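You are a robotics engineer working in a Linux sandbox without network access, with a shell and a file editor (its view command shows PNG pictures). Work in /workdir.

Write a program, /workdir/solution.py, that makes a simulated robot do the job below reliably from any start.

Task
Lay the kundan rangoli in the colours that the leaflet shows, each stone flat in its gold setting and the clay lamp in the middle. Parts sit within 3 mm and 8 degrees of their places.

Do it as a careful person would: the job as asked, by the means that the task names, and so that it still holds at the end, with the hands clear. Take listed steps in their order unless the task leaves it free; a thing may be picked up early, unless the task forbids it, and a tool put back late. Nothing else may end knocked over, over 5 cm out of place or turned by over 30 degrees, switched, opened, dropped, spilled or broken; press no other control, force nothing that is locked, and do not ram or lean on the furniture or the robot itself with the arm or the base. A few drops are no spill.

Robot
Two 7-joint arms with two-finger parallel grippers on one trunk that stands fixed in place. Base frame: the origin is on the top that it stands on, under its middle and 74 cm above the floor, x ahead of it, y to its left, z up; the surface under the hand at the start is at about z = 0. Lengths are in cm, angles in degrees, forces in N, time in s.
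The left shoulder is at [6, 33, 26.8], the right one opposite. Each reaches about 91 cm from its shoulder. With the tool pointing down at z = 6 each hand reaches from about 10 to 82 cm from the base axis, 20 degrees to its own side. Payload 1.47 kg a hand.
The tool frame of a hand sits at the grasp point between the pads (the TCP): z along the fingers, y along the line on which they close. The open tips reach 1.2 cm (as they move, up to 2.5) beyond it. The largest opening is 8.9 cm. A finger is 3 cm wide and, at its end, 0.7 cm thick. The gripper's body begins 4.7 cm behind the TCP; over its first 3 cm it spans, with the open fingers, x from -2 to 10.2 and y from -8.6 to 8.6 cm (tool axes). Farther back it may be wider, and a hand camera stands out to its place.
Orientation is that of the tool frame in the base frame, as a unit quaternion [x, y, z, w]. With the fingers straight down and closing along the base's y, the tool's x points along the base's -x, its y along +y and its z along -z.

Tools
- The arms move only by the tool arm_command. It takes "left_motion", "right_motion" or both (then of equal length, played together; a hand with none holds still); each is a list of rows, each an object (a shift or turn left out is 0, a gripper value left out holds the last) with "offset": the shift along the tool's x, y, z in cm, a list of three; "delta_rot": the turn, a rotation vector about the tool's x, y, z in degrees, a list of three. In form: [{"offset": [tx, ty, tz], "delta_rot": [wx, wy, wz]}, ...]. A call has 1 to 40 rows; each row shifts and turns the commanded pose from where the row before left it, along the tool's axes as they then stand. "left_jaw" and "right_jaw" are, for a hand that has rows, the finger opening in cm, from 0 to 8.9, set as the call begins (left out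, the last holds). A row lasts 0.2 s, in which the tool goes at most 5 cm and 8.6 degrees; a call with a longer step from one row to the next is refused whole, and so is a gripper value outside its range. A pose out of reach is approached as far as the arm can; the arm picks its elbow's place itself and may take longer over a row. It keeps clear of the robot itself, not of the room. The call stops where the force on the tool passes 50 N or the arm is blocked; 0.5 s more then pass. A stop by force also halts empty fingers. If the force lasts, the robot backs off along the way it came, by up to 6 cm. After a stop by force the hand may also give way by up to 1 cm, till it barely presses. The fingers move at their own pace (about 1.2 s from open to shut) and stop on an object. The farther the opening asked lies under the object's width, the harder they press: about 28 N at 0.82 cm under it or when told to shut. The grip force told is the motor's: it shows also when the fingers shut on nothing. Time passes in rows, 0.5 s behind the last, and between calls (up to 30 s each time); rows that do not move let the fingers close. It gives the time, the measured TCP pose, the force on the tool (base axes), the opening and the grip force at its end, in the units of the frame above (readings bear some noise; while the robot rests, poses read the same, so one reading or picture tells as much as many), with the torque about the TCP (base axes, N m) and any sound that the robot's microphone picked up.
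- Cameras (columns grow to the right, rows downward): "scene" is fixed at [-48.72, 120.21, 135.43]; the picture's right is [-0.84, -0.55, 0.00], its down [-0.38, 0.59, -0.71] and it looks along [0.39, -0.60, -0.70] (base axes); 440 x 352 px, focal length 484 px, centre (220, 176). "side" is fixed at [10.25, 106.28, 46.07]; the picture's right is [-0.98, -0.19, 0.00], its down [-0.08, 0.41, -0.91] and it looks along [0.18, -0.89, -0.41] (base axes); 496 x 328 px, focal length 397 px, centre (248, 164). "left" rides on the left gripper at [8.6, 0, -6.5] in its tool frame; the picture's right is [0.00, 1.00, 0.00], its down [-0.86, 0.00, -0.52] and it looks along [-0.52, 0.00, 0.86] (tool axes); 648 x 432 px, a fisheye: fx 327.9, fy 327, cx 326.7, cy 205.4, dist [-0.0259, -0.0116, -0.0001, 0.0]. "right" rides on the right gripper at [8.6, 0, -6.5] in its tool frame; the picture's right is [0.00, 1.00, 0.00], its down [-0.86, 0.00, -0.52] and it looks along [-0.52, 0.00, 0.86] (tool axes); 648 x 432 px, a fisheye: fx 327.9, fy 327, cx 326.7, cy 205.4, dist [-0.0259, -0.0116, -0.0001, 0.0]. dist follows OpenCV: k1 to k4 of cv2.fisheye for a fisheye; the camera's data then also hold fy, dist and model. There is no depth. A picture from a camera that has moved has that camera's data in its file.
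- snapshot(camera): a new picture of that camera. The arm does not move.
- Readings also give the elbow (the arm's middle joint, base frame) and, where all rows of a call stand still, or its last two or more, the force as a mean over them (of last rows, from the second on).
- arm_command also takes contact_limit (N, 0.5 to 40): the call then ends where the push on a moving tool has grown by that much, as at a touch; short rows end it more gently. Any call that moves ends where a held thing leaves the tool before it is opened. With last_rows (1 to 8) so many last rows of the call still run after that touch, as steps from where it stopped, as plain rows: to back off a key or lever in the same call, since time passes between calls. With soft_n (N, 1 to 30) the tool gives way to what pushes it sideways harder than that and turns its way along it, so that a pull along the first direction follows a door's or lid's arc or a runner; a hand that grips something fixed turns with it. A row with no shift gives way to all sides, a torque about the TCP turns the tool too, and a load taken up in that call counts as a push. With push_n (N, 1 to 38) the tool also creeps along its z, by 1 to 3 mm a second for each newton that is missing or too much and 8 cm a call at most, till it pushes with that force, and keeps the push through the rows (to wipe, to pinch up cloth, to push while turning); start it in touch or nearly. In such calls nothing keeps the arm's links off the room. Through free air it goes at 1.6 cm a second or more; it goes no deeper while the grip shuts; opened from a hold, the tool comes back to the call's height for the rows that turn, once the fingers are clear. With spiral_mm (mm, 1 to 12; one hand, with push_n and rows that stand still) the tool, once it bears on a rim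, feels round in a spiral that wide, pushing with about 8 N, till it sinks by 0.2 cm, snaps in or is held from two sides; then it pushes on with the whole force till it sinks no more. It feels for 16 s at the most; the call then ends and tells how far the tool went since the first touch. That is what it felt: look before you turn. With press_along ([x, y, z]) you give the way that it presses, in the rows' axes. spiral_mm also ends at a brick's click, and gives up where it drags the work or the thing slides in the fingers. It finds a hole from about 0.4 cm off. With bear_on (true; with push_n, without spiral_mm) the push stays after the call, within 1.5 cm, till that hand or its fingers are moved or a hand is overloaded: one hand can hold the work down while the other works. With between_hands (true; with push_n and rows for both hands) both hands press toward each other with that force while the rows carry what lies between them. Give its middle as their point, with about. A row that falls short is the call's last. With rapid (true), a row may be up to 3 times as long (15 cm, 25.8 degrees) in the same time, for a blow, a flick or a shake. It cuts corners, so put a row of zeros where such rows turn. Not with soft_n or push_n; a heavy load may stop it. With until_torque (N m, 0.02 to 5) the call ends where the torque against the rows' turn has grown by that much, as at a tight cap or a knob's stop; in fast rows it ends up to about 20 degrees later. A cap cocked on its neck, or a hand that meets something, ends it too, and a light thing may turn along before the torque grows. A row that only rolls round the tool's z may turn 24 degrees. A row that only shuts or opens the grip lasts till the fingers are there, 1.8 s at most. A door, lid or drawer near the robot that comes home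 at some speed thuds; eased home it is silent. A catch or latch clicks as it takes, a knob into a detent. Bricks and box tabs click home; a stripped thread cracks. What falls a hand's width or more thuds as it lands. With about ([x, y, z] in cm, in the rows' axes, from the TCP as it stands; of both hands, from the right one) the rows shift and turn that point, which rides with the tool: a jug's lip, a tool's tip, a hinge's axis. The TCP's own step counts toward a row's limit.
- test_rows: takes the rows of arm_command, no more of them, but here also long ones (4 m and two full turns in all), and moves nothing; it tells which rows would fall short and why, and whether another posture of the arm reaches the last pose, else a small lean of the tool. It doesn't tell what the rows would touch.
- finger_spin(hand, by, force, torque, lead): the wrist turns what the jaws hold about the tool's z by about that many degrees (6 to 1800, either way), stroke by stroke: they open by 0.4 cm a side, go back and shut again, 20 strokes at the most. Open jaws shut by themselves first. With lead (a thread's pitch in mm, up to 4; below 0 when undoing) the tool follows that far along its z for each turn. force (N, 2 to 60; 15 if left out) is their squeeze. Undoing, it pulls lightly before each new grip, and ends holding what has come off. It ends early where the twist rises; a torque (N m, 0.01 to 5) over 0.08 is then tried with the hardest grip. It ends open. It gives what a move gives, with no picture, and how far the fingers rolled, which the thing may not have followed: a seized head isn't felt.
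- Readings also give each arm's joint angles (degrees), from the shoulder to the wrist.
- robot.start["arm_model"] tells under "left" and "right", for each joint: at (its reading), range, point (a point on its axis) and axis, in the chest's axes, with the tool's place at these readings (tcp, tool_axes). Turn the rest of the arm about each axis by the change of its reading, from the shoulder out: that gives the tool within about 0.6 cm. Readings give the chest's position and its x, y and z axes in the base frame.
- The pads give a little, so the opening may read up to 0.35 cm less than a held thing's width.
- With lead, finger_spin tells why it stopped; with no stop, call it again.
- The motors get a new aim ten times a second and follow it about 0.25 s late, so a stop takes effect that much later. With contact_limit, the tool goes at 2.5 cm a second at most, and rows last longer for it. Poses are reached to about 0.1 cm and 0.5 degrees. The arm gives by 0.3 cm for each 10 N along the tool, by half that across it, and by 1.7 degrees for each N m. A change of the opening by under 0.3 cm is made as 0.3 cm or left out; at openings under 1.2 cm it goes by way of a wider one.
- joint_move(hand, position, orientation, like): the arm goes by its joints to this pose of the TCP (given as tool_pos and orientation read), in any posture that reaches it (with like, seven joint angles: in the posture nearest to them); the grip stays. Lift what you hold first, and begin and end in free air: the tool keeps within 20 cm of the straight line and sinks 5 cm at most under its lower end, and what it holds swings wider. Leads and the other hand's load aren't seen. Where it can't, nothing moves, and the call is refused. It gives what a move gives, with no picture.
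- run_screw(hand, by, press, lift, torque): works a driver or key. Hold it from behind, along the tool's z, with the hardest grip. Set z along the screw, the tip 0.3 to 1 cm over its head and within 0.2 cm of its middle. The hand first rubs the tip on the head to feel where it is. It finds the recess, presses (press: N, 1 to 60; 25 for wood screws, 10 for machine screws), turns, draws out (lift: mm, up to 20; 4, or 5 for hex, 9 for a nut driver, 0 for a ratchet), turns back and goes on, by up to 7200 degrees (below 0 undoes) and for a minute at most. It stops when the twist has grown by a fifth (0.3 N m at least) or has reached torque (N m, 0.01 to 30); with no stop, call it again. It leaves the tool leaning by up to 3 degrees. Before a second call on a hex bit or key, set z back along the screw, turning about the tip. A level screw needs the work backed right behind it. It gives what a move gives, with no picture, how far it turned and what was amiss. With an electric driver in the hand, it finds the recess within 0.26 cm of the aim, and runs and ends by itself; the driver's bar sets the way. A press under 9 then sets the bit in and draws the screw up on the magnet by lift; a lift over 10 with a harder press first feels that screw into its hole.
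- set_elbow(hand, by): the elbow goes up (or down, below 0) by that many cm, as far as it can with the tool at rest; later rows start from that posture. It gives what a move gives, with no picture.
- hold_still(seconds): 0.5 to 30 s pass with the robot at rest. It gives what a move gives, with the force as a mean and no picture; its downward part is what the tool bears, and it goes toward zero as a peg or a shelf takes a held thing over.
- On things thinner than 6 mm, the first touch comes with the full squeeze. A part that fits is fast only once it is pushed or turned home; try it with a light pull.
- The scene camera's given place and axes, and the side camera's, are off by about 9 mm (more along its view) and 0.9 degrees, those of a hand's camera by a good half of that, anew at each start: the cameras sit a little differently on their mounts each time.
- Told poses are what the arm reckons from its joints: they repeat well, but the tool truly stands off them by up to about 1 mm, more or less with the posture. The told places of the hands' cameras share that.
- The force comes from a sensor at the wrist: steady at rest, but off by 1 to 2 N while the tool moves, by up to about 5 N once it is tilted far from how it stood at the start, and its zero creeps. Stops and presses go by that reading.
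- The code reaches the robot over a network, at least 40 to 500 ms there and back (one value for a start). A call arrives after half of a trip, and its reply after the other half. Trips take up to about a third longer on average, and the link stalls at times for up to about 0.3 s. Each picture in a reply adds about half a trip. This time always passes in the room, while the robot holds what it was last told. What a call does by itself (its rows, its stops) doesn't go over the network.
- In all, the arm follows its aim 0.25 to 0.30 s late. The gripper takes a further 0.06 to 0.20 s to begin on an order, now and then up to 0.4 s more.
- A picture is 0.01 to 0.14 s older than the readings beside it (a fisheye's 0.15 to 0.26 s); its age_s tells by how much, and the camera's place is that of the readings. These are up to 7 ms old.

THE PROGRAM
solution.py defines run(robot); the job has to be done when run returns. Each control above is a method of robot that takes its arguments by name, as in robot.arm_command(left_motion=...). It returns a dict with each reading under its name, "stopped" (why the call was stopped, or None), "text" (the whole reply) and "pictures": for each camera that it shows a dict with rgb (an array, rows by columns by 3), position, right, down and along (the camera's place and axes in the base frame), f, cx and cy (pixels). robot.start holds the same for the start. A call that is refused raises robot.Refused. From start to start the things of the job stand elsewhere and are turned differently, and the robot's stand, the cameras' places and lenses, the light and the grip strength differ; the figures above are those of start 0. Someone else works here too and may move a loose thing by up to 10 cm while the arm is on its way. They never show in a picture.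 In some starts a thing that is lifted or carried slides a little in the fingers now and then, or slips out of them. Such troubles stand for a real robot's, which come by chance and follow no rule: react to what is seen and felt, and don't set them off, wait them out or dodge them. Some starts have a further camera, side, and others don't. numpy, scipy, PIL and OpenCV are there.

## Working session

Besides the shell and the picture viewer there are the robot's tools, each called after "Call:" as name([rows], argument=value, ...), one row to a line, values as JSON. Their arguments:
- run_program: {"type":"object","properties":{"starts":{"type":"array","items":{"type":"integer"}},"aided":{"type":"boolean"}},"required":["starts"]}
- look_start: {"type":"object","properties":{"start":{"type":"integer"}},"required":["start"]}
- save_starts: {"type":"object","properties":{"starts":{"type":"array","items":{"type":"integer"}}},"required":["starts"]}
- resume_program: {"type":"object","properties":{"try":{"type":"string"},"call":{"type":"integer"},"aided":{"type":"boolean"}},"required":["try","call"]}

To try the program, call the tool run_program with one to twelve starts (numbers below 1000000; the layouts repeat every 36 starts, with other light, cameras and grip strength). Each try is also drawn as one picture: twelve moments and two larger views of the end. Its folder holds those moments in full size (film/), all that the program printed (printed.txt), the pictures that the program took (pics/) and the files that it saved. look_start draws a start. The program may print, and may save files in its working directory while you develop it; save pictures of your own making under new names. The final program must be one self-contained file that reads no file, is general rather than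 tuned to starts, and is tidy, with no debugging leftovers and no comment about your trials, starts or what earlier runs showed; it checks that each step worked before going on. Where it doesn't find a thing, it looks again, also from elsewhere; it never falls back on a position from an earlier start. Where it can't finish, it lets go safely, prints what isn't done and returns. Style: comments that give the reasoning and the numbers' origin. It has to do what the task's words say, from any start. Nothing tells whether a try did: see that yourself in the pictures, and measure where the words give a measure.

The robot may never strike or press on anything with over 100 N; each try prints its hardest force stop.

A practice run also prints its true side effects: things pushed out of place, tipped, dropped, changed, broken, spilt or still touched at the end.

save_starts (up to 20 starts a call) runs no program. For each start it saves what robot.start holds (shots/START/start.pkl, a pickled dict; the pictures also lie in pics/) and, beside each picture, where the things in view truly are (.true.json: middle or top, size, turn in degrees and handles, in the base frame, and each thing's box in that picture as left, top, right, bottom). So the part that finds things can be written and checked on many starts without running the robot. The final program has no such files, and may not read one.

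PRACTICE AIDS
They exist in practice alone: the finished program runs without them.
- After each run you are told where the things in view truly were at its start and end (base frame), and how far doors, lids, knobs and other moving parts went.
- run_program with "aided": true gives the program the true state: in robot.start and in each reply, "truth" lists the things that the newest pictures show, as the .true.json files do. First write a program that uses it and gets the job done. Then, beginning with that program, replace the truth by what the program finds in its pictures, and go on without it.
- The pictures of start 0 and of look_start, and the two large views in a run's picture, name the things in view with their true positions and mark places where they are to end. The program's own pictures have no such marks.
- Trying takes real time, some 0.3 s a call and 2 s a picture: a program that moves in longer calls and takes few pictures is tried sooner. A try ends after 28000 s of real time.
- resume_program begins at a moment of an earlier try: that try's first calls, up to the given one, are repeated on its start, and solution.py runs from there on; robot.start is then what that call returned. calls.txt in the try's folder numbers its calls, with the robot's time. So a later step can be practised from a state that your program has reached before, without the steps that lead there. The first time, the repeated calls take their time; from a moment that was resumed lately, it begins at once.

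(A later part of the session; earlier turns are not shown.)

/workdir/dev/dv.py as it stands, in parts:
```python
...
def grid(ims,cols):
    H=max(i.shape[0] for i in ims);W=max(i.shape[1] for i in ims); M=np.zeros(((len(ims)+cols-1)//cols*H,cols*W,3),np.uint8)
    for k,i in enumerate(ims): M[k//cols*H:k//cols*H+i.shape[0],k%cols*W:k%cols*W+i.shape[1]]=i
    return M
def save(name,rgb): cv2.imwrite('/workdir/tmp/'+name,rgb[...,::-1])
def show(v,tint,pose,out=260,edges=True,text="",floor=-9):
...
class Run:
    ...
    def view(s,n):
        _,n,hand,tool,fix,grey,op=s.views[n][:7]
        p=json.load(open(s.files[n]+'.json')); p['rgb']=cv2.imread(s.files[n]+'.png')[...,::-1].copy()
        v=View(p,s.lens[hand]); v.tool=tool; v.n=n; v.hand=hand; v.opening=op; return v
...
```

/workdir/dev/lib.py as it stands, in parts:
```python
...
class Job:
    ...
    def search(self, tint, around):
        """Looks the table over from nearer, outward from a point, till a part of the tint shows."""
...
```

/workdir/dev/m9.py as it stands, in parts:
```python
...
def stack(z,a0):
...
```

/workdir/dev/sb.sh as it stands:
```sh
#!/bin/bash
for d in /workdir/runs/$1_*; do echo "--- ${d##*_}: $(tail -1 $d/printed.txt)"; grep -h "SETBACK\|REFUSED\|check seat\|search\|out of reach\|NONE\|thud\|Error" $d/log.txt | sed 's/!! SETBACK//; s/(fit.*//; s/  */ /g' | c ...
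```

Call:
run_program(starts=[37,38,46,50,51,53,55,56], aided=true)

```text
start 37: the program ran to its end; ended at 1367 s after 616 calls; force stops 0; side effects: none; picture: runs/023_start37/film.png
truly, at the start (base frame, cm): drop stone middle [36.4, -38.9, 1.0], turned -153.0 degrees; drop stone middle [29.8, 57.2, 1.0], turned -156.0 degrees; drop stone middle [20.9, -35.8, 1.5], turned -80.0 degrees; drop stone middle [15.6, 22.5, 1.0], turned -57.0 degrees; drop stone middle [26.7, 26.4, 1.9], turned 121.0 degrees; drop stone middle [19.2, 50.1, 1.4], turned 117.0 degrees; diamond stone middle [48.5, -30.7, 1.9], turned -103.0 degrees; diamond stone middle [27.1, -21.2, 1.9], turned -57.0 degrees; diamond stone middle [13.4, -17.5, 1.0], turned -145.0 degrees; diamond stone middle [49.2, 43.0, 1.9], turned -15.0 degrees; diamond stone middle [50.3, 37.2, 1.9], turned 158.0 degrees; diamond stone middle [33.5, -21.8, 1.9], turned -125.0 degrees; octagon stone middle [14.2, -1.1, 1.0], turned -73.0 degrees; octagon stone middle [36.6, -30.6, 1.9], turned 132.0 degrees; octagon stone middle [32.9, 26.0, 1.9], turned 159.0 degrees; octagon stone middle [46.3, 25.5, 1.9], turned -134.0 degrees
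truly, at the end (base frame, cm): drop stone middle [34.5, 0.1, 2.8], turned -89.0 degrees; drop stone middle [28.5, 3.5, 2.8], turned -150.0 degrees; drop stone middle [40.5, 10.4, 2.8], turned 30.0 degrees; drop stone middle [40.6, 3.6, 2.8], turned -30.0 degrees; drop stone middle [28.5, 10.5, 2.8], turned 150.0 degrees; drop stone middle [34.5, 14.0, 2.8], turned 90.0 degrees; diamond stone middle [39.9, -2.3, 2.8], turned -60.0 degrees; diamond stone middle [29.1, -2.2, 2.8], turned -120.0 degrees; diamond stone middle [23.8, 7.1, 2.8], turned 180.0 degrees; diamond stone middle [45.2, 7.0, 2.8], turned 180.0 degrees; diamond stone middle [39.9, 16.3, 2.8], turned -120.0 degrees; diamond stone middle [29.2, 16.3, 2.8], turned -60.0 degrees; octagon stone middle [34.5, -5.3, 2.8], turned -135.0 degrees; octagon stone middle [23.8, 0.9, 2.8], turned -150.0 degrees; octagon stone middle [45.1, 13.2, 2.8], turned 75.0 degrees; octagon stone middle [34.5, 19.3, 2.8], turned 91.0 degrees
Not done: the clay lamp at 0 degrees
laid 18 setbacks 19 calls 616 real 1183

start 38: the program ran to its end; ended at 1058 s after 543 calls; force stops 0; side effects: none; picture: runs/023_start38/film.png
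truly, at the start (base frame, cm): drop stone middle [21.4, -49.4, 1.0], turned 28.0 degrees; drop stone middle [41.3, 24.1, 1.9], turned -166.0 degrees; drop stone middle [33.0, -39.0, 1.9], turned -150.0 degrees; drop stone middle [20.2, 45.7, 1.0], turned 38.0 degrees; drop stone middle [39.7, 43.0, 1.0], turned -31.0 degrees; drop stone middle [28.7, 39.3, 1.6], turned -82.0 degrees; diamond stone middle [28.1, -31.8, 1.9], turned -139.0 degrees; diamond stone middle [32.2, -47.3, 1.0], turned 161.0 degrees; diamond stone middle [41.4, -41.6, 1.9], turned -177.0 degrees; diamond stone middle [29.9, 18.7, 1.9], turned 3.0 degrees; diamond stone middle [21.8, 29.2, 1.9], turned -83.0 degrees; diamond stone middle [7.8, -21.7, 1.0], turned -44.0 degrees; octagon stone middle [38.2, -27.1, 1.9], turned -67.0 degrees; octagon stone middle [10.6, -15.5, 1.0], turned -62.0 degrees; octagon stone middle [38.3, 33.1, 1.9], turned 174.0 degrees; octagon stone middle [13.0, 9.9, 1.0], turned 22.0 degrees
truly, at the end (base frame, cm): drop stone middle [28.5, 0.5, 2.8], turned 150.0 degrees; drop stone middle [28.4, -6.4, 2.8], turned -150.0 degrees; drop stone middle [34.5, -10.0, 2.8], turned -90.0 degrees; drop stone middle [34.5, 4.0, 2.8], turned 90.0 degrees; drop stone middle [40.5, 0.5, 2.8], turned 30.0 degrees; drop stone middle [40.5, -6.5, 2.8], turned -30.0 degrees; diamond stone middle [23.8, -3.0, 2.8], turned -180.0 degrees; diamond stone middle [45.2, -3.0, 2.8], turned 180.0 degrees; diamond stone middle [39.9, -12.3, 2.8], turned -60.0 degrees; diamond stone middle [29.2, 6.2, 2.8], turned 120.0 degrees; diamond stone middle [39.8, 6.3, 2.8], turned -120.0 degrees; diamond stone middle [29.1, -12.2, 2.8], turned -120.0 degrees; octagon stone middle [34.5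, -15.3, 2.8], turned -135.0 degrees; octagon stone middle [45.1, -9.2, 2.8], turned 15.0 degrees; octagon stone middle [23.8, 3.2, 2.8], turned 60.0 degrees; octagon stone middle [34.5, 9.3, 2.8], turned 0.0 degrees
laid 19 setbacks 4 calls 543 real 1040

start 46: the program ran to its end; ended at 1171 s after 485 calls; force stops 0; side effects: none; picture: runs/023_start46/film.png
truly, at the start (base frame, cm): drop stone middle [47.7, -16.3, 1.9], turned 114.0 degrees; drop stone middle [18.1, 34.2, 1.6], turned -71.0 degrees; drop stone middle [33.6, -19.4, 1.9], turned -106.0 degrees; drop stone middle [37.8, 37.0, 1.9], turned 94.0 degrees; drop stone middle [17.0, 52.8, 1.0], turned -81.0 degrees; drop stone middle [37.1, 54.7, 1.0], turned 84.0 degrees; diamond stone middle [48.3, -25.7, 1.9], turned 78.0 degrees; diamond stone middle [27.0, -13.3, 1.9], turned -70.0 degrees; diamond stone middle [25.8, -39.7, 1.0], turned 78.0 degrees; diamond stone middle [37.8, 27.6, 1.9], turned 0.0 degrees; diamond stone middle [46.3, 25.6, 1.9], turned 163.0 degrees; diamond stone middle [17.9, -14.4, 1.6], turned -162.0 degrees; octagon stone middle [30.3, -28.9, 1.9], turned 146.0 degrees; octagon stone middle [8.3, -12.4, 1.0], turned -155.0 degrees; octagon stone middle [12.9, 23.3, 1.0], turned -99.0 degrees; octagon stone middle [45.6, 31.7, 1.9], turned -43.0 degrees
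truly, at the end (base frame, cm): drop stone middle [34.5, 0.1, 2.8], turned -90.0 degrees; drop stone middle [40.5, 3.5, 2.8], turned -30.0 degrees; drop stone middle [28.4, 10.5, 2.8], turned 150.0 degrees; drop stone middle [34.5, 13.9, 2.8], turned 90.0 degrees; drop stone middle [40.5, 10.4, 2.8], turned 30.0 degrees; drop stone middle [28.4, 3.5, 2.8], turned -150.0 degrees; diamond stone middle [39.8, -2.3, 2.8], turned 120.0 degrees; diamond stone middle [29.1, -2.2, 2.8], turned 60.0 degrees; diamond stone middle [23.8, 7.1, 2.8], turned -180.0 degrees; diamond stone middle [45.2, 7.0, 2.8], turned 0.0 degrees; diamond stone middle [39.9, 16.3, 2.8], turned -120.0 degrees; diamond stone middle [29.1, 16.3, 2.8], turned 120.0 degrees; octagon stone middle [23.8, 13.1, 2.8], turned 150.0 degrees; octagon stone middle [34.5, 19.3, 2.8], turned 46.0 degrees; octagon stone middle [45.1, 13.1, 2.8], turned 120.0 degrees; octagon stone middle [23.8, 0.8, 2.8], turned -60.0 degrees
laid 19 setbacks 4 calls 485 real 1066

start 50: the program ran to its end; ended at 968 s after 506 calls; force stops 0; side effects: none; picture: runs/023_start50/film.png
truly, at the start (base frame, cm): drop stone middle [27.0, -39.7, 1.0], turned 82.0 degrees; drop stone middle [7.4, 20.1, 1.0], turned -83.0 degrees; drop stone middle [24.3, -31.2, 1.9], turned -147.0 degrees; drop stone middle [26.3, 46.7, 1.9], turned 95.0 degrees; drop stone middle [40.4, 27.8, 1.9], turned -95.0 degrees; drop stone middle [48.1, 46.1, 1.9], turned -87.0 degrees; diamond stone middle [54.4, -17.8, 1.0], turned -87.0 degrees; diamond stone middle [42.8, -23.8, 1.9], turned 39.0 degrees; diamond stone middle [7.7, -10.6, 1.0], turned 133.0 degrees; diamond stone middle [49.0, 34.4, 1.9], turned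 115.0 degrees; diamond stone middle [48.9, 25.5, 1.9], turned 72.0 degrees; diamond stone middle [48.6, -24.9, 1.9], turned 96.0 degrees; octagon stone middle [42.3, -16.1, 1.9], turned 33.0 degrees; octagon stone middle [49.2, -38.2, 1.0], turned 127.0 degrees; octagon stone middle [35.4, 33.8, 1.9], turned -159.0 degrees; octagon stone middle [32.2, 55.1, 1.0], turned 81.0 degrees
truly, at the end (base frame, cm): drop stone middle [28.5, 10.4, 2.8], turned 151.0 degrees; drop stone middle [28.5, 3.5, 2.8], turned -150.0 degrees; drop stone middle [40.5, 10.5, 2.8], turned 31.0 degrees; drop stone middle [34.5, 14.0, 2.8], turned 90.0 degrees; drop stone middle [34.5, 0.1, 2.8], turned -90.0 degrees; drop stone middle [40.6, 3.5, 2.8], turned -30.0 degrees; diamond stone middle [39.9, -2.3, 2.8], turned -60.0 degrees; diamond stone middle [29.2, -2.3, 2.8], turned 60.0 degrees; diamond stone middle [23.8, 7.0, 2.8], turned -180.0 degrees; diamond stone middle [29.2, 16.3, 2.8], turned 120.0 degrees; diamond stone middle [39.9, 16.3, 2.8], turned 60.0 degrees; diamond stone middle [45.3, 7.0, 2.8], turned -180.0 degrees; octagon stone middle [23.8, 13.2, 2.8], turned -75.0 degrees; octagon stone middle [45.2, 0.8, 2.8], turned 105.0 degrees; octagon stone middle [45.1, 13.2, 2.8], turned 75.0 degrees; octagon stone middle [23.9, 0.9, 2.8], turned -15.0 degrees
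laid 19 setbacks 2 calls 506 real 961

start 51: the program ran to its end; ended at 978 s after 459 calls; force stops 0; side effects: none; picture: runs/023_start51/film.png
truly, at the start (base frame, cm): drop stone middle [36.9, -42.6, 1.0], turned 133.0 degrees; drop stone middle [40.2, 34.8, 1.9], turned 6.0 degrees; drop stone middle [25.6, -23.0, 1.9], turned 56.0 degrees; drop stone middle [51.7, 32.3, 1.7], turned -131.0 degrees; drop stone middle [22.6, 54.7, 1.0], turned 168.0 degrees; drop stone middle [36.4, 43.1, 1.9], turned 158.0 degrees; diamond stone middle [24.2, -42.8, 1.0], turned -140.0 degrees; diamond stone middle [39.9, -19.9, 1.9], turned 37.0 degrees; diamond stone middle [47.6, -27.5, 1.9], turned -32.0 degrees; diamond stone middle [43.1, 28.4, 1.9], turned 165.0 degrees; diamond stone middle [11.2, 21.0, 1.0], turned 161.0 degrees; diamond stone middle [39.1, -27.3, 1.9], turned -164.0 degrees; octagon stone middle [25.6, -14.3, 1.9], turned -151.0 degrees; octagon stone middle [17.2, -24.3, 1.0], turned -12.0 degrees; octagon stone middle [39.9, 49.2, 1.4], turned 170.0 degrees; octagon stone middle [17.9, 25.6, 1.4], turned -73.0 degrees
truly, at the end (base frame, cm): drop stone middle [28.5, 10.5, 2.8], turned 150.0 degrees; drop stone middle [34.5, 14.0, 2.8], turned 91.0 degrees; drop stone middle [40.5, 10.5, 2.8], turned 30.0 degrees; drop stone middle [40.5, 3.5, 2.8], turned -30.0 degrees; drop stone middle [34.5, 0.1, 2.8], turned -91.0 degrees; drop stone middle [28.5, 3.6, 2.8], turned -150.0 degrees; diamond stone middle [23.8, 7.0, 2.8], turned 179.0 degrees; diamond stone middle [29.2, -2.2, 2.8], turned 60.0 degrees; diamond stone middle [39.9, -2.2, 2.8], turned -60.0 degrees; diamond stone middle [29.2, 16.3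, 2.8], turned 120.0 degrees; diamond stone middle [39.8, 16.3, 2.8], turned 60.0 degrees; diamond stone middle [45.2, 7.0, 2.8], turned 0.0 degrees; octagon stone middle [23.8, 13.2, 2.8], turned -165.0 degrees; octagon stone middle [23.8, 0.8, 2.8], turned 31.0 degrees; octagon stone middle [45.1, 13.1, 2.8], turned -59.0 degrees; octagon stone middle [34.5, 19.3, 2.8], turned -46.0 degrees
laid 19 setbacks 1 calls 459 real 913

start 53: the program ran to its end; ended at 1562 s after 817 calls; force stops 0; side effects: rangoli drop1 on the floor; picture: runs/023_start53/film.png
truly, at the start (base frame, cm): drop stone middle [20.0, -34.4, 1.9], turned -1.0 degrees; drop stone middle [30.5, 16.8, 1.9], turned 158.0 degrees; drop stone middle [15.2, -44.6, 1.0], turned 120.0 degrees; drop stone middle [40.5, 33.3, 1.9], turned 98.0 degrees; drop stone middle [43.1, 22.5, 1.9], turned -171.0 degrees; drop stone middle [13.0, 14.7, 1.0], turned 119.0 degrees; diamond stone middle [34.5, -49.1, 1.0], turned -169.0 degrees; diamond stone middle [56.6, -36.5, 1.0], turned 154.0 degrees; diamond stone middle [25.4, -28.1, 1.9], turned -18.0 degrees; diamond stone middle [21.2, 22.1, 1.9], turned -101.0 degrees; diamond stone middle [48.0, 35.6, 1.9], turned -97.0 degrees; diamond stone middle [25.9, -51.9, 1.0], turned 71.0 degrees; octagon stone middle [57.7, -28.0, 1.0], turned -154.0 degrees; octagon stone middle [47.3, -21.2, 1.9], turned 117.0 degrees; octagon stone middle [35.6, 24.2, 1.9], turned 87.0 degrees; octagon stone middle [30.0, 39.0, 1.5], turned -56.0 degrees
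truly, at the end (base frame, cm): drop stone middle [34.5, -10.0, 2.8], turned -90.0 degrees; drop stone middle [17.9, 115.6, -73.0], turned 165.0 degrees; drop stone middle [28.5, 0.5, 2.8], turned 150.0 degrees; drop stone middle [28.4, -6.5, 2.8], turned -150.0 degrees; drop stone middle [40.5, 0.5, 2.8], turned 30.0 degrees; drop stone middle [34.5, 3.9, 2.8], turned 90.0 degrees; diamond stone middle [23.7, -3.0, 2.8], turned -1.0 degrees; diamond stone middle [45.2, -3.1, 2.8], turned 180.0 degrees; diamond stone middle [39.8, -12.2, 2.8], turned 120.0 degrees; diamond stone middle [29.2, 6.3, 2.8], turned -60.0 degrees; diamond stone middle [39.9, 6.2, 2.8], turned 60.0 degrees; diamond stone middle [29.2, -12.3, 2.8], turned 60.0 degrees; octagon stone middle [45.2, 3.1, 2.8], turned -15.0 degrees; octagon stone middle [45.1, -9.2, 2.8], turned 60.0 degrees; octagon stone middle [23.8, 3.2, 2.8], turned 15.0 degrees; octagon stone middle [23.8, -9.2, 2.8], turned 30.0 degrees
Not done: the green drop at 330 degrees
laid 18 setbacks 10 calls 817 real 1411

start 55: the program ran to its end; ended at 1012 s after 445 calls; force stops 0; side effects: none; picture: runs/023_start55/film.png
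truly, at the start (base frame, cm): drop stone middle [25.6, -41.7, 1.9], turned 129.0 degrees; drop stone middle [34.6, 19.3, 1.9], turned -142.0 degrees; drop stone middle [50.5, -31.8, 1.9], turned 89.0 degrees; drop stone middle [25.6, 32.8, 1.9], turned 69.0 degrees; drop stone middle [24.5, 44.0, 1.0], turned 138.0 degrees; drop stone middle [40.4, 27.9, 1.9], turned 19.0 degrees; diamond stone middle [22.7, -51.0, 1.0], turned -104.0 degrees; diamond stone middle [35.3, -33.1, 1.9], turned -147.0 degrees; diamond stone middle [13.5, -16.3, 1.0], turned 116.0 degrees; diamond stone middle [37.3, 43.4, 1.0], turned -115.0 degrees; diamond stone middle [12.6, 19.8, 1.0], turned -133.0 degrees; diamond stone middle [18.2, -34.2, 1.6], turned 24.0 degrees; octagon stone middle [47.9, -43.3, 1.9], turned -115.0 degrees; octagon stone middle [53.4, -47.1, 1.0], turned -59.0 degrees; octagon stone middle [50.6, 21.4, 1.9], turned -94.0 degrees; octagon stone middle [13.8, 10.2, 1.0], turned -160.0 degrees
truly, at the end (base frame, cm): drop stone middle [40.5, 0.5, 2.8], turned 30.0 degrees; drop stone middle [28.5, -6.4, 2.8], turned -150.0 degrees; drop stone middle [34.5, -10.0, 2.8], turned -90.0 degrees; drop stone middle [34.5, 4.0, 2.8], turned 89.0 degrees; drop stone middle [28.5, 0.5, 2.8], turned 150.0 degrees; drop stone middle [40.5, -6.5, 2.8], turned -30.0 degrees; diamond stone middle [39.8, 6.2, 2.8], turned -120.0 degrees; diamond stone middle [45.2, -3.0, 2.8], turned 180.0 degrees; diamond stone middle [23.8, -3.0, 2.8], turned 0.0 degrees; diamond stone middle [29.2, 6.2, 2.8], turned -60.0 degrees; diamond stone middle [39.8, -12.3, 2.8], turned 120.0 degrees; diamond stone middle [29.1, -12.3, 2.8], turned 60.0 degrees; octagon stone middle [45.2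, 3.2, 2.8], turned -60.0 degrees; octagon stone middle [45.2, -9.2, 2.8], turned 15.0 degrees; octagon stone middle [23.8, 3.2, 2.8], turned 150.0 degrees; octagon stone middle [34.5, 9.3, 2.8], turned -180.0 degrees
laid 19 setbacks 1 calls 445 real 929

start 56: the program ran to its end; ended at 1282 s after 599 calls; force stops 0; side effects: none; picture: runs/023_start56/film.png
truly, at the start (base frame, cm): drop stone middle [50.2, -36.9, 1.9], turned 51.0 degrees; drop stone middle [32.4, 20.5, 1.9], turned 136.0 degrees; drop stone middle [46.9, -49.8, 1.0], turned -109.0 degrees; drop stone middle [49.6, 27.7, 1.9], turned -36.0 degrees; drop stone middle [10.5, 15.6, 1.0], turned 162.0 degrees; drop stone middle [42.7, 36.0, 1.9], turned 180.0 degrees; diamond stone middle [57.9, -30.7, 1.0], turned 67.0 degrees; diamond stone middle [44.6, -27.1, 1.9], turned 148.0 degrees; diamond stone middle [29.4, -53.3, 1.0], turned 5.0 degrees; diamond stone middle [21.2, 27.8, 1.9], turned -108.0 degrees; diamond stone middle [35.3, 40.9, 1.0], turned -61.0 degrees; diamond stone middle [34.1, -24.0, 1.9], turned -159.0 degrees; octagon stone middle [38.6, -31.5, 1.9], turned 71.0 degrees; octagon stone middle [20.7, -48.2, 1.0], turned 129.0 degrees; octagon stone middle [32.9, 32.8, 1.9], turned -82.0 degrees; octagon stone middle [23.6, 19.8, 1.9], turned 48.0 degrees
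truly, at the end (base frame, cm): drop stone middle [40.5, 0.5, 2.8], turned 30.0 degrees; drop stone middle [28.5, -6.4, 2.8], turned -150.0 degrees; drop stone middle [34.5, -10.0, 2.8], turned -90.0 degrees; drop stone middle [34.5, 4.0, 2.8], turned 90.0 degrees; drop stone middle [28.5, 0.5, 2.8], turned 150.0 degrees; drop stone middle [40.5, -6.5, 2.8], turned -30.0 degrees; diamond stone middle [39.9, 6.3, 2.8], turned -120.0 degrees; diamond stone middle [29.2, 6.3, 2.8], turned 120.0 degrees; diamond stone middle [39.8, -12.2, 2.8], turned -60.0 degrees; diamond stone middle [45.2, -2.9, 2.8], turned -180.0 degrees; diamond stone middle [23.8, -3.0, 2.8], turned -180.0 degrees; diamond stone middle [29.1, -12.2, 2.8], turned -120.0 degrees; octagon stone middle [34.6, -15.3, 2.8], turned -134.0 degrees; octagon stone middle [45.2, -9.1, 2.8], turned -30.0 degrees; octagon stone middle [23.8, 3.2, 2.8], turned 105.0 degrees; octagon stone middle [34.5, 9.3, 2.8], turned 180.0 degrees
Not done: the pink octagon at 210 degrees
laid 18 setbacks 7 calls 599 real 1235
```

```bash
cd /workdir && dev/sb.sh 023 | cut -c1-130
```

```text
--- start37: laid 18 setbacks 19 calls 616 real 1183
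[ 47 95] search clay
[ 59 116] what was taken for a clay lamp does not fit one 
[ 59 116] search clay
[ 67 137] the clay lamp is not where it was measured 
[ 72 146] what was taken for a clay lamp does not fit one 
[ 72 146] search clay
[ 80 161] what was taken for a clay lamp does not fit one 
[ 80 161] search clay
[ 90 186] the clay lamp is not where it was measured 
[ 95 196] what was taken for a clay lamp does not fit one 
[ 282 647] what was taken for a orange diamond does not fit one 
[ 307 701] the orange diamond is not where it was measured 
[ 477 1069] search clay
[ 491 1094] what was taken for a clay lamp does not fit one 
[ 491 1094] search clay
[ 503 1122] the clay lamp is not where it was measured 
[ 508 1132] what was taken for a clay lamp does not fit one 
[ 508 1132] search clay
[ 518 1149] what was taken for a clay lamp does not fit one 
[ 518 1149] search clay
[ 528 1176] the clay lamp is not where it was measured 
[ 533 1186] what was taken for a clay lamp does not fit one 
[ 538 1203] search clay
[ 577 1277] what was taken for a clay lamp does not fit one 
[ 577 1277] search clay
[ 588 1304] the clay lamp is not where it was measured 
[ 593 1314] what was taken for a clay lamp does not fit one 
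[ 593 1314] search clay
[ 603 1332] what was taken for a clay lamp does not fit one 
[ 603 1332] search clay
[ 610 1345] what was taken for a clay lamp does not fit one 
--- start38: laid 19 setbacks 4 calls 543 real 1040
[ 68 155] the clay lamp has moved in the fingers 
[ 100 229] the red drop is not in the fingers 
[ 227 463] the red drop stands on the rim 
[ 333 655] the blue diamond stands on the rim 
[ 540 1053] check seat yellow octagon
--- start46: laid 19 setbacks 4 calls 485 real 1066
[ 138 328] the green drop is not in the fingers 
[ 233 540] the blue diamond stands on the rim 
[ 246 577] the orange diamond is not where it was measured 
[ 253 592] the orange diamond is no longer where it was 
--- start50: laid 19 setbacks 2 calls 506 real 961
[ 112 200] the red drop stands on the rim 
[ 167 298] the red drop stands on the rim 
--- start51: laid 19 setbacks 1 calls 459 real 913
[ 77 146] the red drop has moved in the fingers 
--- start53: laid 18 setbacks 10 calls 817 real 1411
[ 94 194] the arm did not arrive: stopped (left hand): the held thing left the tool; the commanded pose is now
[ 94 194] the green drop is not in the fingers 
[ 106 212] what was taken for a green drop does not fit one 
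[ 156 302] the red drop stands on the rim 
[ 180 352] the green drop is no longer where it was 
[ 217 428] search green
[ 274 564] the green drop is not in the fingers 
[ 289 593] the green drop is not in the fingers 
[ 302 617] the green drop is not in the fingers 
[ 303 619] joint_move left at [33.97 43.48 18.56] w 4.61 F [-0.4, -0.4, -0.7] ['heard: thud, thud'] 
[ 306 621] search green
[ 463 895] the orange diamond stands on the rim 
[ 545 1066] the pink octagon has moved in the fingers 
[ 660 1287] search green
[ 733 1412] search green
[ 811 1552] check seat pink octagon
[ 814 1558] check seat yellow octagon
--- start55: laid 19 setbacks 1 calls 445 real 929
[ 418 945] the fingers did not get down to the pink octagon 
--- start56: laid 18 setbacks 7 calls 599 real 1235
[ 168 349] the red drop stands on the rim 
[ 204 416] the green drop stands on the rim 
[ 240 481] the green drop stands on the rim 
[ 434 859] the blue diamond stands on the rim 
[ 502 1000] grasp NONE
[ 513 1037] grasp NONE
[ 578 1195] grasp NONE
[ 578 1195] no free grasp on the pink octagon 
[ 582 1212] grasp NONE
[ 582 1212] no free grasp on the pink octagon 
[ 586 1230] grasp NONE
[ 586 1230] no free grasp on the pink octagon 
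```

```bash
cd /workdir && awk -F'[][ ]+' '$2<=72' runs/023_start37/log.txt | cut -c1-170; echo; awk -F'[][ ]+' '$2>=84 && $2<=110' runs/023_start53/log.txt | cut -c1-170; echo;  awk -F'[][ ]+' '$2>=262 && $2<=306' runs/023_start53/log.txt | cut -c1-190
```

```text
[  15   27] calibrated left [-0.53 -0.08  0.42 -0.47 -0.25  0.33  0.    0.02  0.08 -0.  ] [1.13 1.02 0.85] plate [34.48  6.98  1.86] yaw -0.06
[  39   76] calibrated right [-0.66 -0.25 -1.17 -0.09  0.76  0.17  0.    0.32  0.05 -0.  ] [1.21 1.01 0.78] plate [34.51  7.    1.86] yaw -0.08
[  47   95] room [ 18.93  51.03 -33.95  47.95] -62.8 72.6 [52.53  6.5 ] crgrgrgobobobypypyp
[  47   95]   parts 19 bbbggggoooppprrryyy
[  47   95]   part green [20.25 48.46  1.  ] 3 33
[  47   95]   part green [30.29 57.37  1.  ] 3 35
[  47   95]   part orange [49.28 42.95  1.9 ] 4 34
[  47   95]   part blue [50.22 37.23  1.9 ] 3 35
[  47   95]   part pink [35.94 45.4   1.9 ] 4 32
[  47   95]   part pink [46.35 25.4   1.9 ] 2 33
[  47   95]   part yellow [32.9  25.91  1.9 ] 3 32
[  47   95]   part green [18.53 51.7   1.  ] 1 33
[  47   95]   part red [26.92 26.06  1.9 ] 3 37
[  47   95]   part red [ 21.08 -35.19   1.  ] 5 37
[  47   95]   part green [16.16 21.22  1.  ] 2 34
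[  47   95]   part orange [ 27.16 -21.28   1.9 ] 5 36
[  47   95]   part blue [ 13.38 -17.44   1.  ] 5 35
[  47   95]   part yellow [14.08 -1.16  1.  ] 3 35
[  47   95]   part red [ 36.5  -38.67   1.  ] 4 37
[  47   95]   part orange [ 33.21 -22.44   1.9 ] 3 39
[  47   95]   part blue [ 48.45 -30.59   1.9 ] 3 34
[  47   95]   part pink [ 36.7  -30.53   1.9 ] 3 37
[  47   95]   part yellow [ 44.28 -22.57   1.9 ] 2 35
[  47   95]   search clay
[  55  108]   new part clay lamp [ 61.37 -20.14   1.15] 42
[  55  108] == handle clay lamp [ 61.37 -20.14   1.15] setbacks 0 seen 1 True
[  59  116]   lying clay [57, 59] [ 61.17 -20.07   1.33] tilt 0.1 yaw 51.7 face 0 score 0.45 props 0 cpu 0.4 
[  59  116]   !! SETBACK what was taken for a clay lamp does not fit one (fit 0.39)
[  59  116]   search clay
[  61  119]   new part clay lamp [ 61.47 -19.65   1.15] 34
[  61  119] == handle clay lamp [ 61.47 -19.65   1.15] setbacks 0 seen 1 True
[  65  127]   lying clay [63, 65] [ 60.88 -20.15   2.25] tilt 149.0 yaw -135.5 face None score 0.69 props 0 cpu 0.3 
[  65  127]   grasp right ASIDE tool [ 61.11 -20.25   3.45] tilt 33 open 6.5 cost 204 q [-5. 31.  4. 99. 34. 62. 46.] cpu 5.8
[  67  137]   !! SETBACK the clay lamp is not where it was measured (fit 0.31)
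[  67  137] == handle clay lamp [ 60.88 -20.15   2.25] setbacks 1 seen 4 True
[  72  146]   lying clay [69, 72] [ 61.19 -20.08   1.23] tilt 0.1 yaw -60.3 face 0 score 0.50 props 0 cpu 0.3 
[  72  146]   !! SETBACK what was taken for a clay lamp does not fit one (fit 0.26)
[  72  146]   search clay

[  84  174]   plate 84 [-0.03  0.02  0.01]
[  84  174]   seated 84 red drop 270 off [-0.03 -0.06 -0.  ] turn 1.2 score 0.82 TRUE d=[-0.    0.05  0.06] yaw -90.0 tilt 0
[  84  174] == handle green drop [30.75 16.66  1.9 ] setbacks 0 seen 3 True
[  88  180]   lying green [86, 88] [30.43 16.8   1.9 ] tilt 0.1 yaw 157.4 face 0 score 0.76 props 0 cpu 0.6 TRUE d=[-0.07  0.   -0.  ] yaw 157.0 tilt 0
[  88  180]   grasp left straight tool [31.02 16.55  3.91] tilt 0 open 4.4 cost 13 q [ 40. -21.  -8. 161.  -4.  40.  14.] cpu 0.2
[  90  183]   refit 90 [30.44 16.78  1.93] tilt 0.1 yaw 157.4 score 0.80 TRUE d=[-0.06 -0.02  0.03] yaw 157.0 tilt 0
[  91  188]     arm_command left at [31.03 16.48  3.94] w 4.32 F [0.0, -0.1, -0.1]   
[  92  188]   refit 92 [30.47 16.77  1.95] tilt 0.2 yaw 157.3 score 0.76 TRUE d=[-0.03 -0.03  0.05] yaw 157.0 tilt 0
[  93  192]     arm_command left at [31.02 16.5  10.39] w 3.28 F [0.0, 0.0, -0.2]   
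[  94  194]     joint_move left at [32.44  4.74 10.93] w 2.41 F [-1.5, -1.2, -0.4] STOP:(left hand): the held thing left the tool; the commanded pose   OFF 40 [ 39. -22. 
[  94  194]   !! SETBACK the arm did not arrive: stopped (left hand): the held thing left the tool; the commanded pose is now the measured one (fit 0.76)
[  94  194]   put aside
[  94  194]   !! SETBACK the green drop is not in the fingers (fit 0.76)
[  96  195]   new part green drop [26.38  5.96  2.86] 27
[  98  197] == handle green drop [26.38  5.96  2.86] setbacks 0 seen 2 True
[ 102  204]   new part blue diamond [28.37  5.97  2.86] 19
[ 102  204]   lying green [100, 102] [26.56  6.34  3.33] tilt 90.0 yaw 148.7 face 5 score 0.48 props 0 cpu 0.6 TRUE d=[-0.04  0.24  0.23] yaw 148.0 tilt 165
[ 104  207]   gone blue diamond [28.37  5.97  2.86]
[ 104  207]   lying green [100, 102, 104] [26.58  6.03  3.25] tilt 0.2 yaw 143.9 face 0 score 0.46 props 0 cpu 0.9 TRUE d=[-0.02 -0.07  0.15] yaw 148.0 tilt 165
[ 106  212]   lying green [102, 104, 106] [26.63  6.02  3.09] tilt 179.9 yaw 148.1 face 1 score 0.46 props 0 cpu 0.8 TRUE d=[ 0.03 -0.08 -0.01] yaw 148.0 tilt 165
[ 106  212]   !! SETBACK what was taken for a green drop does not fit one (fit 0.20)
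[ 106  212] == handle green drop [13.18 14.39  1.  ] setbacks 0 seen 9 True
[ 110  221]   lying green [108, 110] [12.95 14.69  0.99] tilt 0.1 yaw 119.2 face 0 score 0.81 props 0 cpu 0.7 TRUE d=[-0.05 -0.01 -0.01] yaw 119.0 tilt 0
[ 110  221]   grasp left straight tool [13.17 14.31  3.36] tilt 16 open 4.4 cost 39 q [ 69. -27.  -2. 163.   1.  60.   6.] cpu 0.2

[ 262  538]     arm_command left at [38.37 38.22  9.56] w 7.49 F [-0.4, -0.5, -0.5]   
[ 262  538] == handle green drop [38.4  33.16  2.46] setbacks 0 seen 10 True
[ 267  544]   lying green [265, 267] [38.41 33.45  1.94] tilt 179.8 yaw -0.2 face 1 score 0.84 props 0 cpu 0.5 TRUE d=[0.01 0.05 0.04] yaw 0.0 tilt 180
[ 267  544]   grasp left ASIDE tool [38.42 32.43  3.76] tilt 32 open 6.6 cost 217 q [ 31.  -5.  -9. 148. -37.  57. -42.] cpu 0.8
[ 269  548]   refit 269 [38.41 33.41  1.96] tilt 179.7 yaw 0.1 score 0.75 TRUE d=[0.01 0.01 0.06] yaw 0.0 tilt 180
[ 270  553]     arm_command left at [38.54 32.37  3.76] w 6.59 F [-1.0, -0.3, -0.3]   
[ 271  553]   refit 271 [38.42 33.45  1.94] tilt 179.7 yaw -0.0 score 0.65 TRUE d=[0.02 0.05 0.04] yaw 0.0 tilt 180
[ 272  557]     arm_command left at [38.48 30.13 10.29] w 5.47 F [-0.7, -0.9, -0.6]   
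[ 272  557]   put aside
[ 273  561]     joint_move left at [39.56 29.32 12.19] w 4.61 F [-1.0, -1.0, -0.4] STOP:(left hand): the held thing left the tool; the commanded pose   
[ 274  564]   !! SETBACK the green drop is not in the fingers (fit 0.65)
[ 278  567]   new part green drop [40.76 36.23  1.9 ] 24
[ 278  567] == handle green drop [40.76 36.23  1.9 ] setbacks 0 seen 1 True
[ 282  572]   lying green [280, 282] [41.02 36.62  1.89] tilt 179.7 yaw 50.4 face None score 0.81 props 0 cpu 0.6 TRUE d=[ 0.02  0.02 -0.01] yaw 50.0 tilt 180
[ 282  572]   grasp left ASIDE tool [40.24 37.28  3.7 ] tilt 32 open 6.6 cost 218 q [-13. -19.  -7. 165.  58.  30.  70.] cpu 0.8
[ 284  576]   refit 284 [41.03 36.63  1.91] tilt 177.9 yaw 49.8 score 0.86 TRUE d=[0.03 0.03 0.01] yaw 50.0 tilt 180
[ 285  581]     arm_command left at [40.24 37.33  3.71] w 6.59 F [-0.4, -0.4, -0.8]   
[ 286  581]   refit 286 [41.09 36.6   1.91] tilt 179.2 yaw 50.0 score 0.60 TRUE d=[ 0.09 -0.    0.01] yaw 50.0 tilt 180
[ 287  586]     arm_command left at [38.27 38.92 10.15] w 5.47 F [-0.6, -0.8, -1.0]   
[ 287  586]   put aside
[ 289  593]     joint_move left at [37.7  40.45 10.17] w 4.36 F [-0.4, -0.5, -0.6] STOP:(left hand): the held thing left the tool; the commanded pose   
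[ 289  593]   !! SETBACK the green drop is not in the fingers (fit 0.60)
[ 291  594]   new part green drop [33.11 48.18  1.  ] 27
[ 293  597] == handle green drop [33.11 48.18  1.  ] setbacks 0 seen 2 True
[ 297  604]   lying green [295, 297] [33.33 47.61  1.52] tilt 90.1 yaw -110.6 face 4 score 0.71 props 0 cpu 0.6 TRUE d=[-0.07  0.01 -0.08] yaw -110.0 tilt 90
[ 297  604]   grasp left ASIDE tool [32.87 46.9   3.54] tilt 22 open 6.6 cost 124 q [ -6. -36. -11. 173. -43.  37.  -2.] cpu 0.1
[ 299  608]   refit 299 [33.33 47.63  1.53] tilt 90.0 yaw -110.1 score 0.73 TRUE d=[-0.07  0.03 -0.07] yaw -110.0 tilt 90
[ 300  613]     arm_command left at [32.85 46.88  3.55] w 6.55 F [-0.9, -1.0, -0.4]   
[ 301  613]   refit 301 [33.33 47.63  1.55] tilt 90.0 yaw -110.2 score 0.75 TRUE d=[-0.07  0.03 -0.05] yaw -110.0 tilt 90
[ 302  617]     arm_command left at [31.82 44.01 10.95] w 4.32 F [-0.6, -0.5, -0.6] STOP:in row 15 (left hand): the held thing left the tool; the comma  
[ 302  617]   !! SETBACK the green drop is not in the fingers (fit 0.75)
[ 303  619]     joint_move left at [33.97 43.48 18.56] w 4.61 F [-0.4, -0.4, -0.7]  ['heard: thud, thud'] 
[ 306  621]   search green
```

```bash
cd /workdir && python - <<'EOF'
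import glob,re,collections
stat=collections.Counter()
for f in sorted(glob.glob('runs/0[12]*_start*/log.txt')):
    if f<'runs/016': continue
    L=open(f).read().split('== handle')
    for b in L[1:]:
        m=re.search(r'grasp (\w+) (\w+) tool .* tilt (\d+) open ([\d.]+)',b)
        if not m or 'arm_command' not in b: continue
        name=b.split()[1]; ly=re.search(r'lying .*?tilt ([\d.]+)',b)
        ends=name=='drop' and float(m[4])>6
        lost='not in the fingers' in b
        stat[name,'ends' if ends else 'sq',lost]+=1
        if ends: print(f[5:-8],b.split('\n')[1][:7],'lying tilt',ly and ly[1],'tool tilt',m[3],'open',m[4],'LOST' if lost else 'ok', re.findall(r'set down \[.*?\] tilt ([\d.]+)',b))
for k in sorted(stat): print(k,stat[k])
EOF
```

```text
016_start24 [  94   lying tilt 0.1 tool tilt 8 open 6.6 ok ['4.0']
018_start3 [ 101   lying tilt 0.0 tool tilt 24 open 6.6 ok ['4.1']
018_start4 [ 123   lying tilt 160.3 tool tilt 48 open 6.6 ok ['91.7']
018_start4 [ 157   lying tilt 90.1 tool tilt 24 open 6.6 ok ['10.2']
018_start4 [ 191   lying tilt 0.1 tool tilt 24 open 6.6 ok ['0.3']
019_start11 [ 161   lying tilt 0.0 tool tilt 32 open 6.6 ok []
019_start5 [  84   lying tilt 30.1 tool tilt 26 open 6.6 ok ['7.2']
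019_start9 [ 186   lying tilt 0.0 tool tilt 32 open 6.6 ok ['4.0']
020_start11 [ 161   lying tilt 0.1 tool tilt 24 open 6.6 ok ['0.3']
020_start34 [ 183   lying tilt 180.0 tool tilt 32 open 6.6 ok ['92.2']
020_start34 [ 198   lying tilt 90.1 tool tilt 8 open 6.6 ok ['26.2']
020_start6 [  98   lying tilt 179.8 tool tilt 32 open 6.6 ok ['91.9']
020_start6 [ 114   lying tilt 90.2 tool tilt 24 open 6.6 ok ['10.1']
020_start8 [ 193   lying tilt 89.7 tool tilt 24 open 6.6 LOST []
020_start8 [ 207   lying tilt 90.0 tool tilt 22 open 6.6 LOST []
020_start8 [ 221   lying tilt 89.3 tool tilt 8 open 6.6 ok ['24.8']
023_start46 [ 130   lying tilt 20.6 tool tilt 33 open 6.6 LOST ['14.3']
023_start51 [ 122   lying tilt 19.3 tool tilt 14 open 6.6 ok ['1.9']
023_start53 [ 237   lying tilt 179.9 tool tilt 32 open 6.6 ok ['92.0']
023_start53 [ 252   lying tilt 89.8 tool tilt 16 open 6.6 ok ['17.6']
023_start53 [ 267   lying tilt 179.8 tool tilt 32 open 6.6 LOST []
023_start53 [ 282   lying tilt 179.7 tool tilt 32 open 6.6 LOST []
023_start53 [ 297   lying tilt 90.1 tool tilt 22 open 6.6 LOST []
('diamond', 'sq', False) 245
('diamond', 'sq', True) 1
('drop', 'ends', False) 17
('drop', 'ends', True) 6
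('drop', 'sq', False) 235
('drop', 'sq', True) 13
('lamp', 'sq', False) 42
('lamp', 'sq', True) 1
('octagon', 'sq', False) 229
('octagon', 'sq', True) 2
```

```bash
cd /workdir && awk -F'[][ ]+' '$2>=228 && $2<=262' runs/023_start53/log.txt | cut -c1-170; echo;  awk -F'[][ ]+' '$2>=186 && $2<=232' runs/020_start8/log.txt | cut -c1-170 | grep -v refit
```

```text
[ 228  449]   refit 228 [26.53  6.07  3.45] tilt 13.6 yaw 147.9 score 0.72 TRUE d=[-0.07 -0.03  0.35] yaw 148.0 tilt 165
[ 229  454]     arm_command left at [26.77  5.22 10.68] w 3.31 F [-0.4, -0.3, -0.6]   
[ 229  454]   put aside
[ 231  456]   set down [37.71 33.28  2.24] tilt 8.4 yaw 150.0 tool [38.28 32.95  4.  ] tilt 4
[ 232  463]     arm_command left at [38.33 32.97  4.18] w 3.31 F [-0.2, -0.7, -0.3] STOP:in row 25 (left hand): the force on the tool changed by as muc  
[ 233  467]     arm_command left at [38.39 32.86  9.79] w 5.33 F [0.1, -0.1, -0.6]   
[ 233  467] == handle green drop [37.76 33.3   2.43] setbacks 0 seen 4 True
[ 237  472]   lying green [235, 237] [37.95 33.26  1.9 ] tilt 179.9 yaw 150.5 face 1 score 0.85 props 0 cpu 0.6 TRUE d=[-0.05  0.06  0.  ] yaw 150.0 tilt 180
[ 237  472]   grasp left ASIDE tool [37.38 32.25  3.93] tilt 32 open 6.6 cost 216 q [ 22. -19.  -1. 164. -51.  43. -58.] cpu 0.9
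[ 240  477]   refit 240 [37.93 33.23  1.92] tilt 179.8 yaw 150.4 score 0.72 TRUE d=[-0.07  0.03  0.02] yaw 150.0 tilt 180
[ 241  481]     arm_command left at [37.34 32.22  3.98] w 6.59 F [-0.2, -0.6, -0.3]   
[ 242  481]   refit 242 [37.96 33.27  1.92] tilt 179.9 yaw 150.4 score 0.60 TRUE d=[-0.04  0.07  0.02] yaw 150.0 tilt 180
[ 243  486]     arm_command left at [36.2  30.16 10.41] w 5.47 F [-0.3, -0.6, -1.0]   
[ 243  486]   put aside
[ 245  492]   set down [38.37 33.21  2.57] tilt 92.0 yaw 30.0 tool [39.37 31.48  3.87] tilt 56
[ 246  500]     arm_command left at [39.42 31.49  3.92] w 5.47 F [-0.8, -0.9, 0.0] STOP:in row 30 (left hand): the force on the tool changed by as muc  
[ 247  504]     arm_command left at [41.46 27.75  9.59] w 7.45 F [-1.0, -0.8, 0.1]   
[ 247  504] == handle green drop [38.42 33.22  2.62] setbacks 0 seen 7 True
[ 252  511]   lying green [250, 252] [38.53 32.99  2.59] tilt 89.8 yaw 31.0 face 3 score 0.73 props 0 cpu 0.6 TRUE d=[ 0.13 -0.21 -0.01] yaw 31.0 tilt 90
[ 252  511]   grasp left ASIDE tool [39.16 31.95  4.2 ] tilt 16 open 6.6 cost 63 q [-25.  -6.  34. 145. -11.  51. -42.] cpu 0.2
[ 254  514]   refit 254 [38.55 32.96  2.63] tilt 89.7 yaw 31.1 score 0.87 TRUE d=[ 0.15 -0.24  0.03] yaw 31.0 tilt 90
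[ 255  518]     arm_command left at [39.18 31.92  4.12] w 6.55 F [-0.6, -0.3, 0.0]   
[ 256  518]   refit 256 [38.56 32.94  2.64] tilt 89.7 yaw 31.3 score 0.87 TRUE d=[ 0.16 -0.26  0.04] yaw 31.0 tilt 90
[ 257  522]     arm_command left at [39.75 31.01 10.7 ] w 5.47 F [-0.8, -0.7, -0.5]   
[ 257  522]   put aside
[ 260  527]   set down [38.38 33.13  2.29] tilt 17.6 yaw -0.0 tool [38.38 34.2   3.89] tilt 56
[ 261  534]     arm_command left at [38.4  34.22  4.06] w 5.47 F [-0.3, -0.1, 0.1] STOP:in row 28 (left hand): the force on the tool changed by as muc  
[ 262  538]     arm_command left at [38.37 38.22  9.56] w 7.49 F [-0.4, -0.5, -0.5]   
[ 262  538] == handle green drop [38.4  33.16  2.46] setbacks 0 seen 10 True

[ 186  426]     joint_move left at [51.39 25.06 18.49] w 2.39 F [0.0, -0.1, -0.9]   OFF 14 [-10.   9.  23. 129.  -5.  43. -26.] [  6.   1.   4. 123.  -0.  56.  30.] [ -8.
[ 187  426]   new part green drop [52.83 29.    1.  ] 25
[ 189  428] == handle green drop [52.83 29.    1.  ] setbacks 0 seen 2 True
[ 193  435]   lying green [191, 193] [53.27 29.05  1.56] tilt 89.7 yaw 44.9 face None score 0.81 props 0 cpu 0.5 TRUE d=[-0.03 -0.05 -0.04] yaw 44.0 tilt 90
[ 193  435]   grasp left ASIDE tool [53.39 30.17  3.55] tilt 24 open 6.6 cost 121 q [-17.  27.  13. 100.  10.  71. 126.] cpu 0.1
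[ 196  448]     arm_command left at [53.46 30.06  3.54] w 6.64 F [0.2, 0.5, -0.6]   
[ 198  452]     arm_command left at [53.9  30.55  5.15] w 3.97 F [0.1, -0.6, -1.2] STOP:in row 10 (left hand): the held thing left the tool; the comma  
[ 198  452]   !! SETBACK the green drop is not in the fingers (fit 0.78)
[ 201  457]   new part green drop [53.5  28.92  1.  ] 27
[ 203  459] == handle green drop [53.24 29.14  1.  ] setbacks 0 seen 2 True
[ 207  465]   lying green [205, 207] [53.77 29.21  1.57] tilt 90.0 yaw 43.0 face 5 score 0.63 props 0 cpu 0.6 TRUE d=[ 0.07 -0.19 -0.03] yaw 43.0 tilt 90
[ 207  465]   grasp left ASIDE tool [54.86 29.24  3.59] tilt 22 open 6.6 cost 114 q [ -3.  28.  -1.  98.  15.  72. -58.] cpu 0.2
[ 210  474]     arm_command left at [54.87 29.19  3.64] w 6.55 F [0.1, 0.0, -0.8]   
[ 212  478]     arm_command left at [55.42 29.71  5.27] w 4.64 F [0.2, -0.1, -0.9] STOP:in row 10 (left hand): the held thing left the tool; the comma  
[ 212  478]   !! SETBACK the green drop is not in the fingers (fit 0.80)
[ 215  484]   new part green drop [53.03 28.63  1.  ] 27
[ 217  486] == handle green drop [52.88 28.9   1.  ] setbacks 0 seen 2 True
[ 221  492]   lying green [219, 221] [53.23 29.06  1.71] tilt 89.3 yaw 42.1 face None score 0.72 props 0 cpu 0.6 TRUE d=[-0.07 -0.04  0.01] yaw 43.0 tilt 90
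[ 221  492]   grasp left ASIDE tool [52.57 29.79  3.49] tilt 8 open 6.6 cost 82 q [  1.   7.   1. 134.  10.  34. 126.] cpu 0.2
[ 224  503]     arm_command left at [52.5  29.85  3.35] w 6.64 F [0.3, 0.1, -0.4]   
[ 226  508]     arm_command left at [52.03 30.42 10.71] w 5.52 F [-0.4, -0.3, -0.6]   
[ 226  508]   put aside
[ 229  512]   set down [46.29 31.19  2.42] tilt 24.8 yaw -0.0 tool [46.29 30.14  4.09] tilt 56
[ 230  520]     arm_command left at [46.33 30.15  4.16] w 5.48 F [-0.8, -0.2, 0.8] STOP:in row 29 (left hand): the force on the tool changed by as muc  
[ 231  524]     arm_command left at [46.3  26.29  9.52] w 7.48 F [-1.0, -0.7, 0.0]   
[ 231  524] == handle green drop [46.34 31.2   2.49] setbacks 0 seen 5 True
```

```bash
cd /workdir/dev && python - <<'EOF'
from dv import *
R=Run('023_start53')
def crop(v,c=None,h=110,out=320):
    g=np.linspace(-h,h,out); c=np.array([327,300.]) if c is None else c
    im=cv2.remap(v.picture['rgb'],(np.stack(np.meshgrid(g,g),-1)+c).astype(np.float32),None,cv2.INTER_CUBIC); im=(255*(im/255.)**.7).astype(np.uint8)
    cv2.putText(im,str(v.n),(3,14),0,.5,(255,255,255)); return im
ns=[n for n in sorted(R.views) if 238<=n<=302]; print(ns)
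save('a.png',grid([crop(R.view(n),np.array([327,320.])) for n in (241,245,256,260,271,286,301)],4))
EOF
```

```text
[240, 242, 245, 250, 252, 254, 256, 260, 265, 267, 269, 271, 276, 278, 280, 282, 284, 286, 291, 293, 295, 297, 299, 301]Traceback (most recent call last):
  File "<stdin>", line 8, in <module>
  File "/workdir/dev/dv.py", line 36, in view
    _,n,hand,tool,fix,grey,op=s.views[n][:7]
                              ~~~~~~~^^^
KeyError: 241
```

```bash
cd /workdir/dev && python - <<'EOF'
from dv import *
R=Run('023_start53')
def crop(v,c=None,h=110,out=260):
    g=np.linspace(-h,h,out)
    im=cv2.remap(v.picture['rgb'],(np.stack(np.meshgrid(g,g),-1)+c).astype(np.float32),None,cv2.INTER_CUBIC); im=(255*(im/255.)**.7).astype(np.uint8)
    cv2.putText(im,str(v.n),(3,14),0,.5,(255,255,255)); return im
e=[e for e in R.log if e[0]=='lying' and e[1]==252][0]; T=e[5][0]
ims=[show(R.view(n),'green',T,text=str(n)) for n in (250,252,254,256)]
ims+=[crop(R.view(n),np.array([327,260.])) for n in (242,245,260,271,286,301)]
save('a.png',grid(ims,5))
EOF
```

```text
(no output)
```

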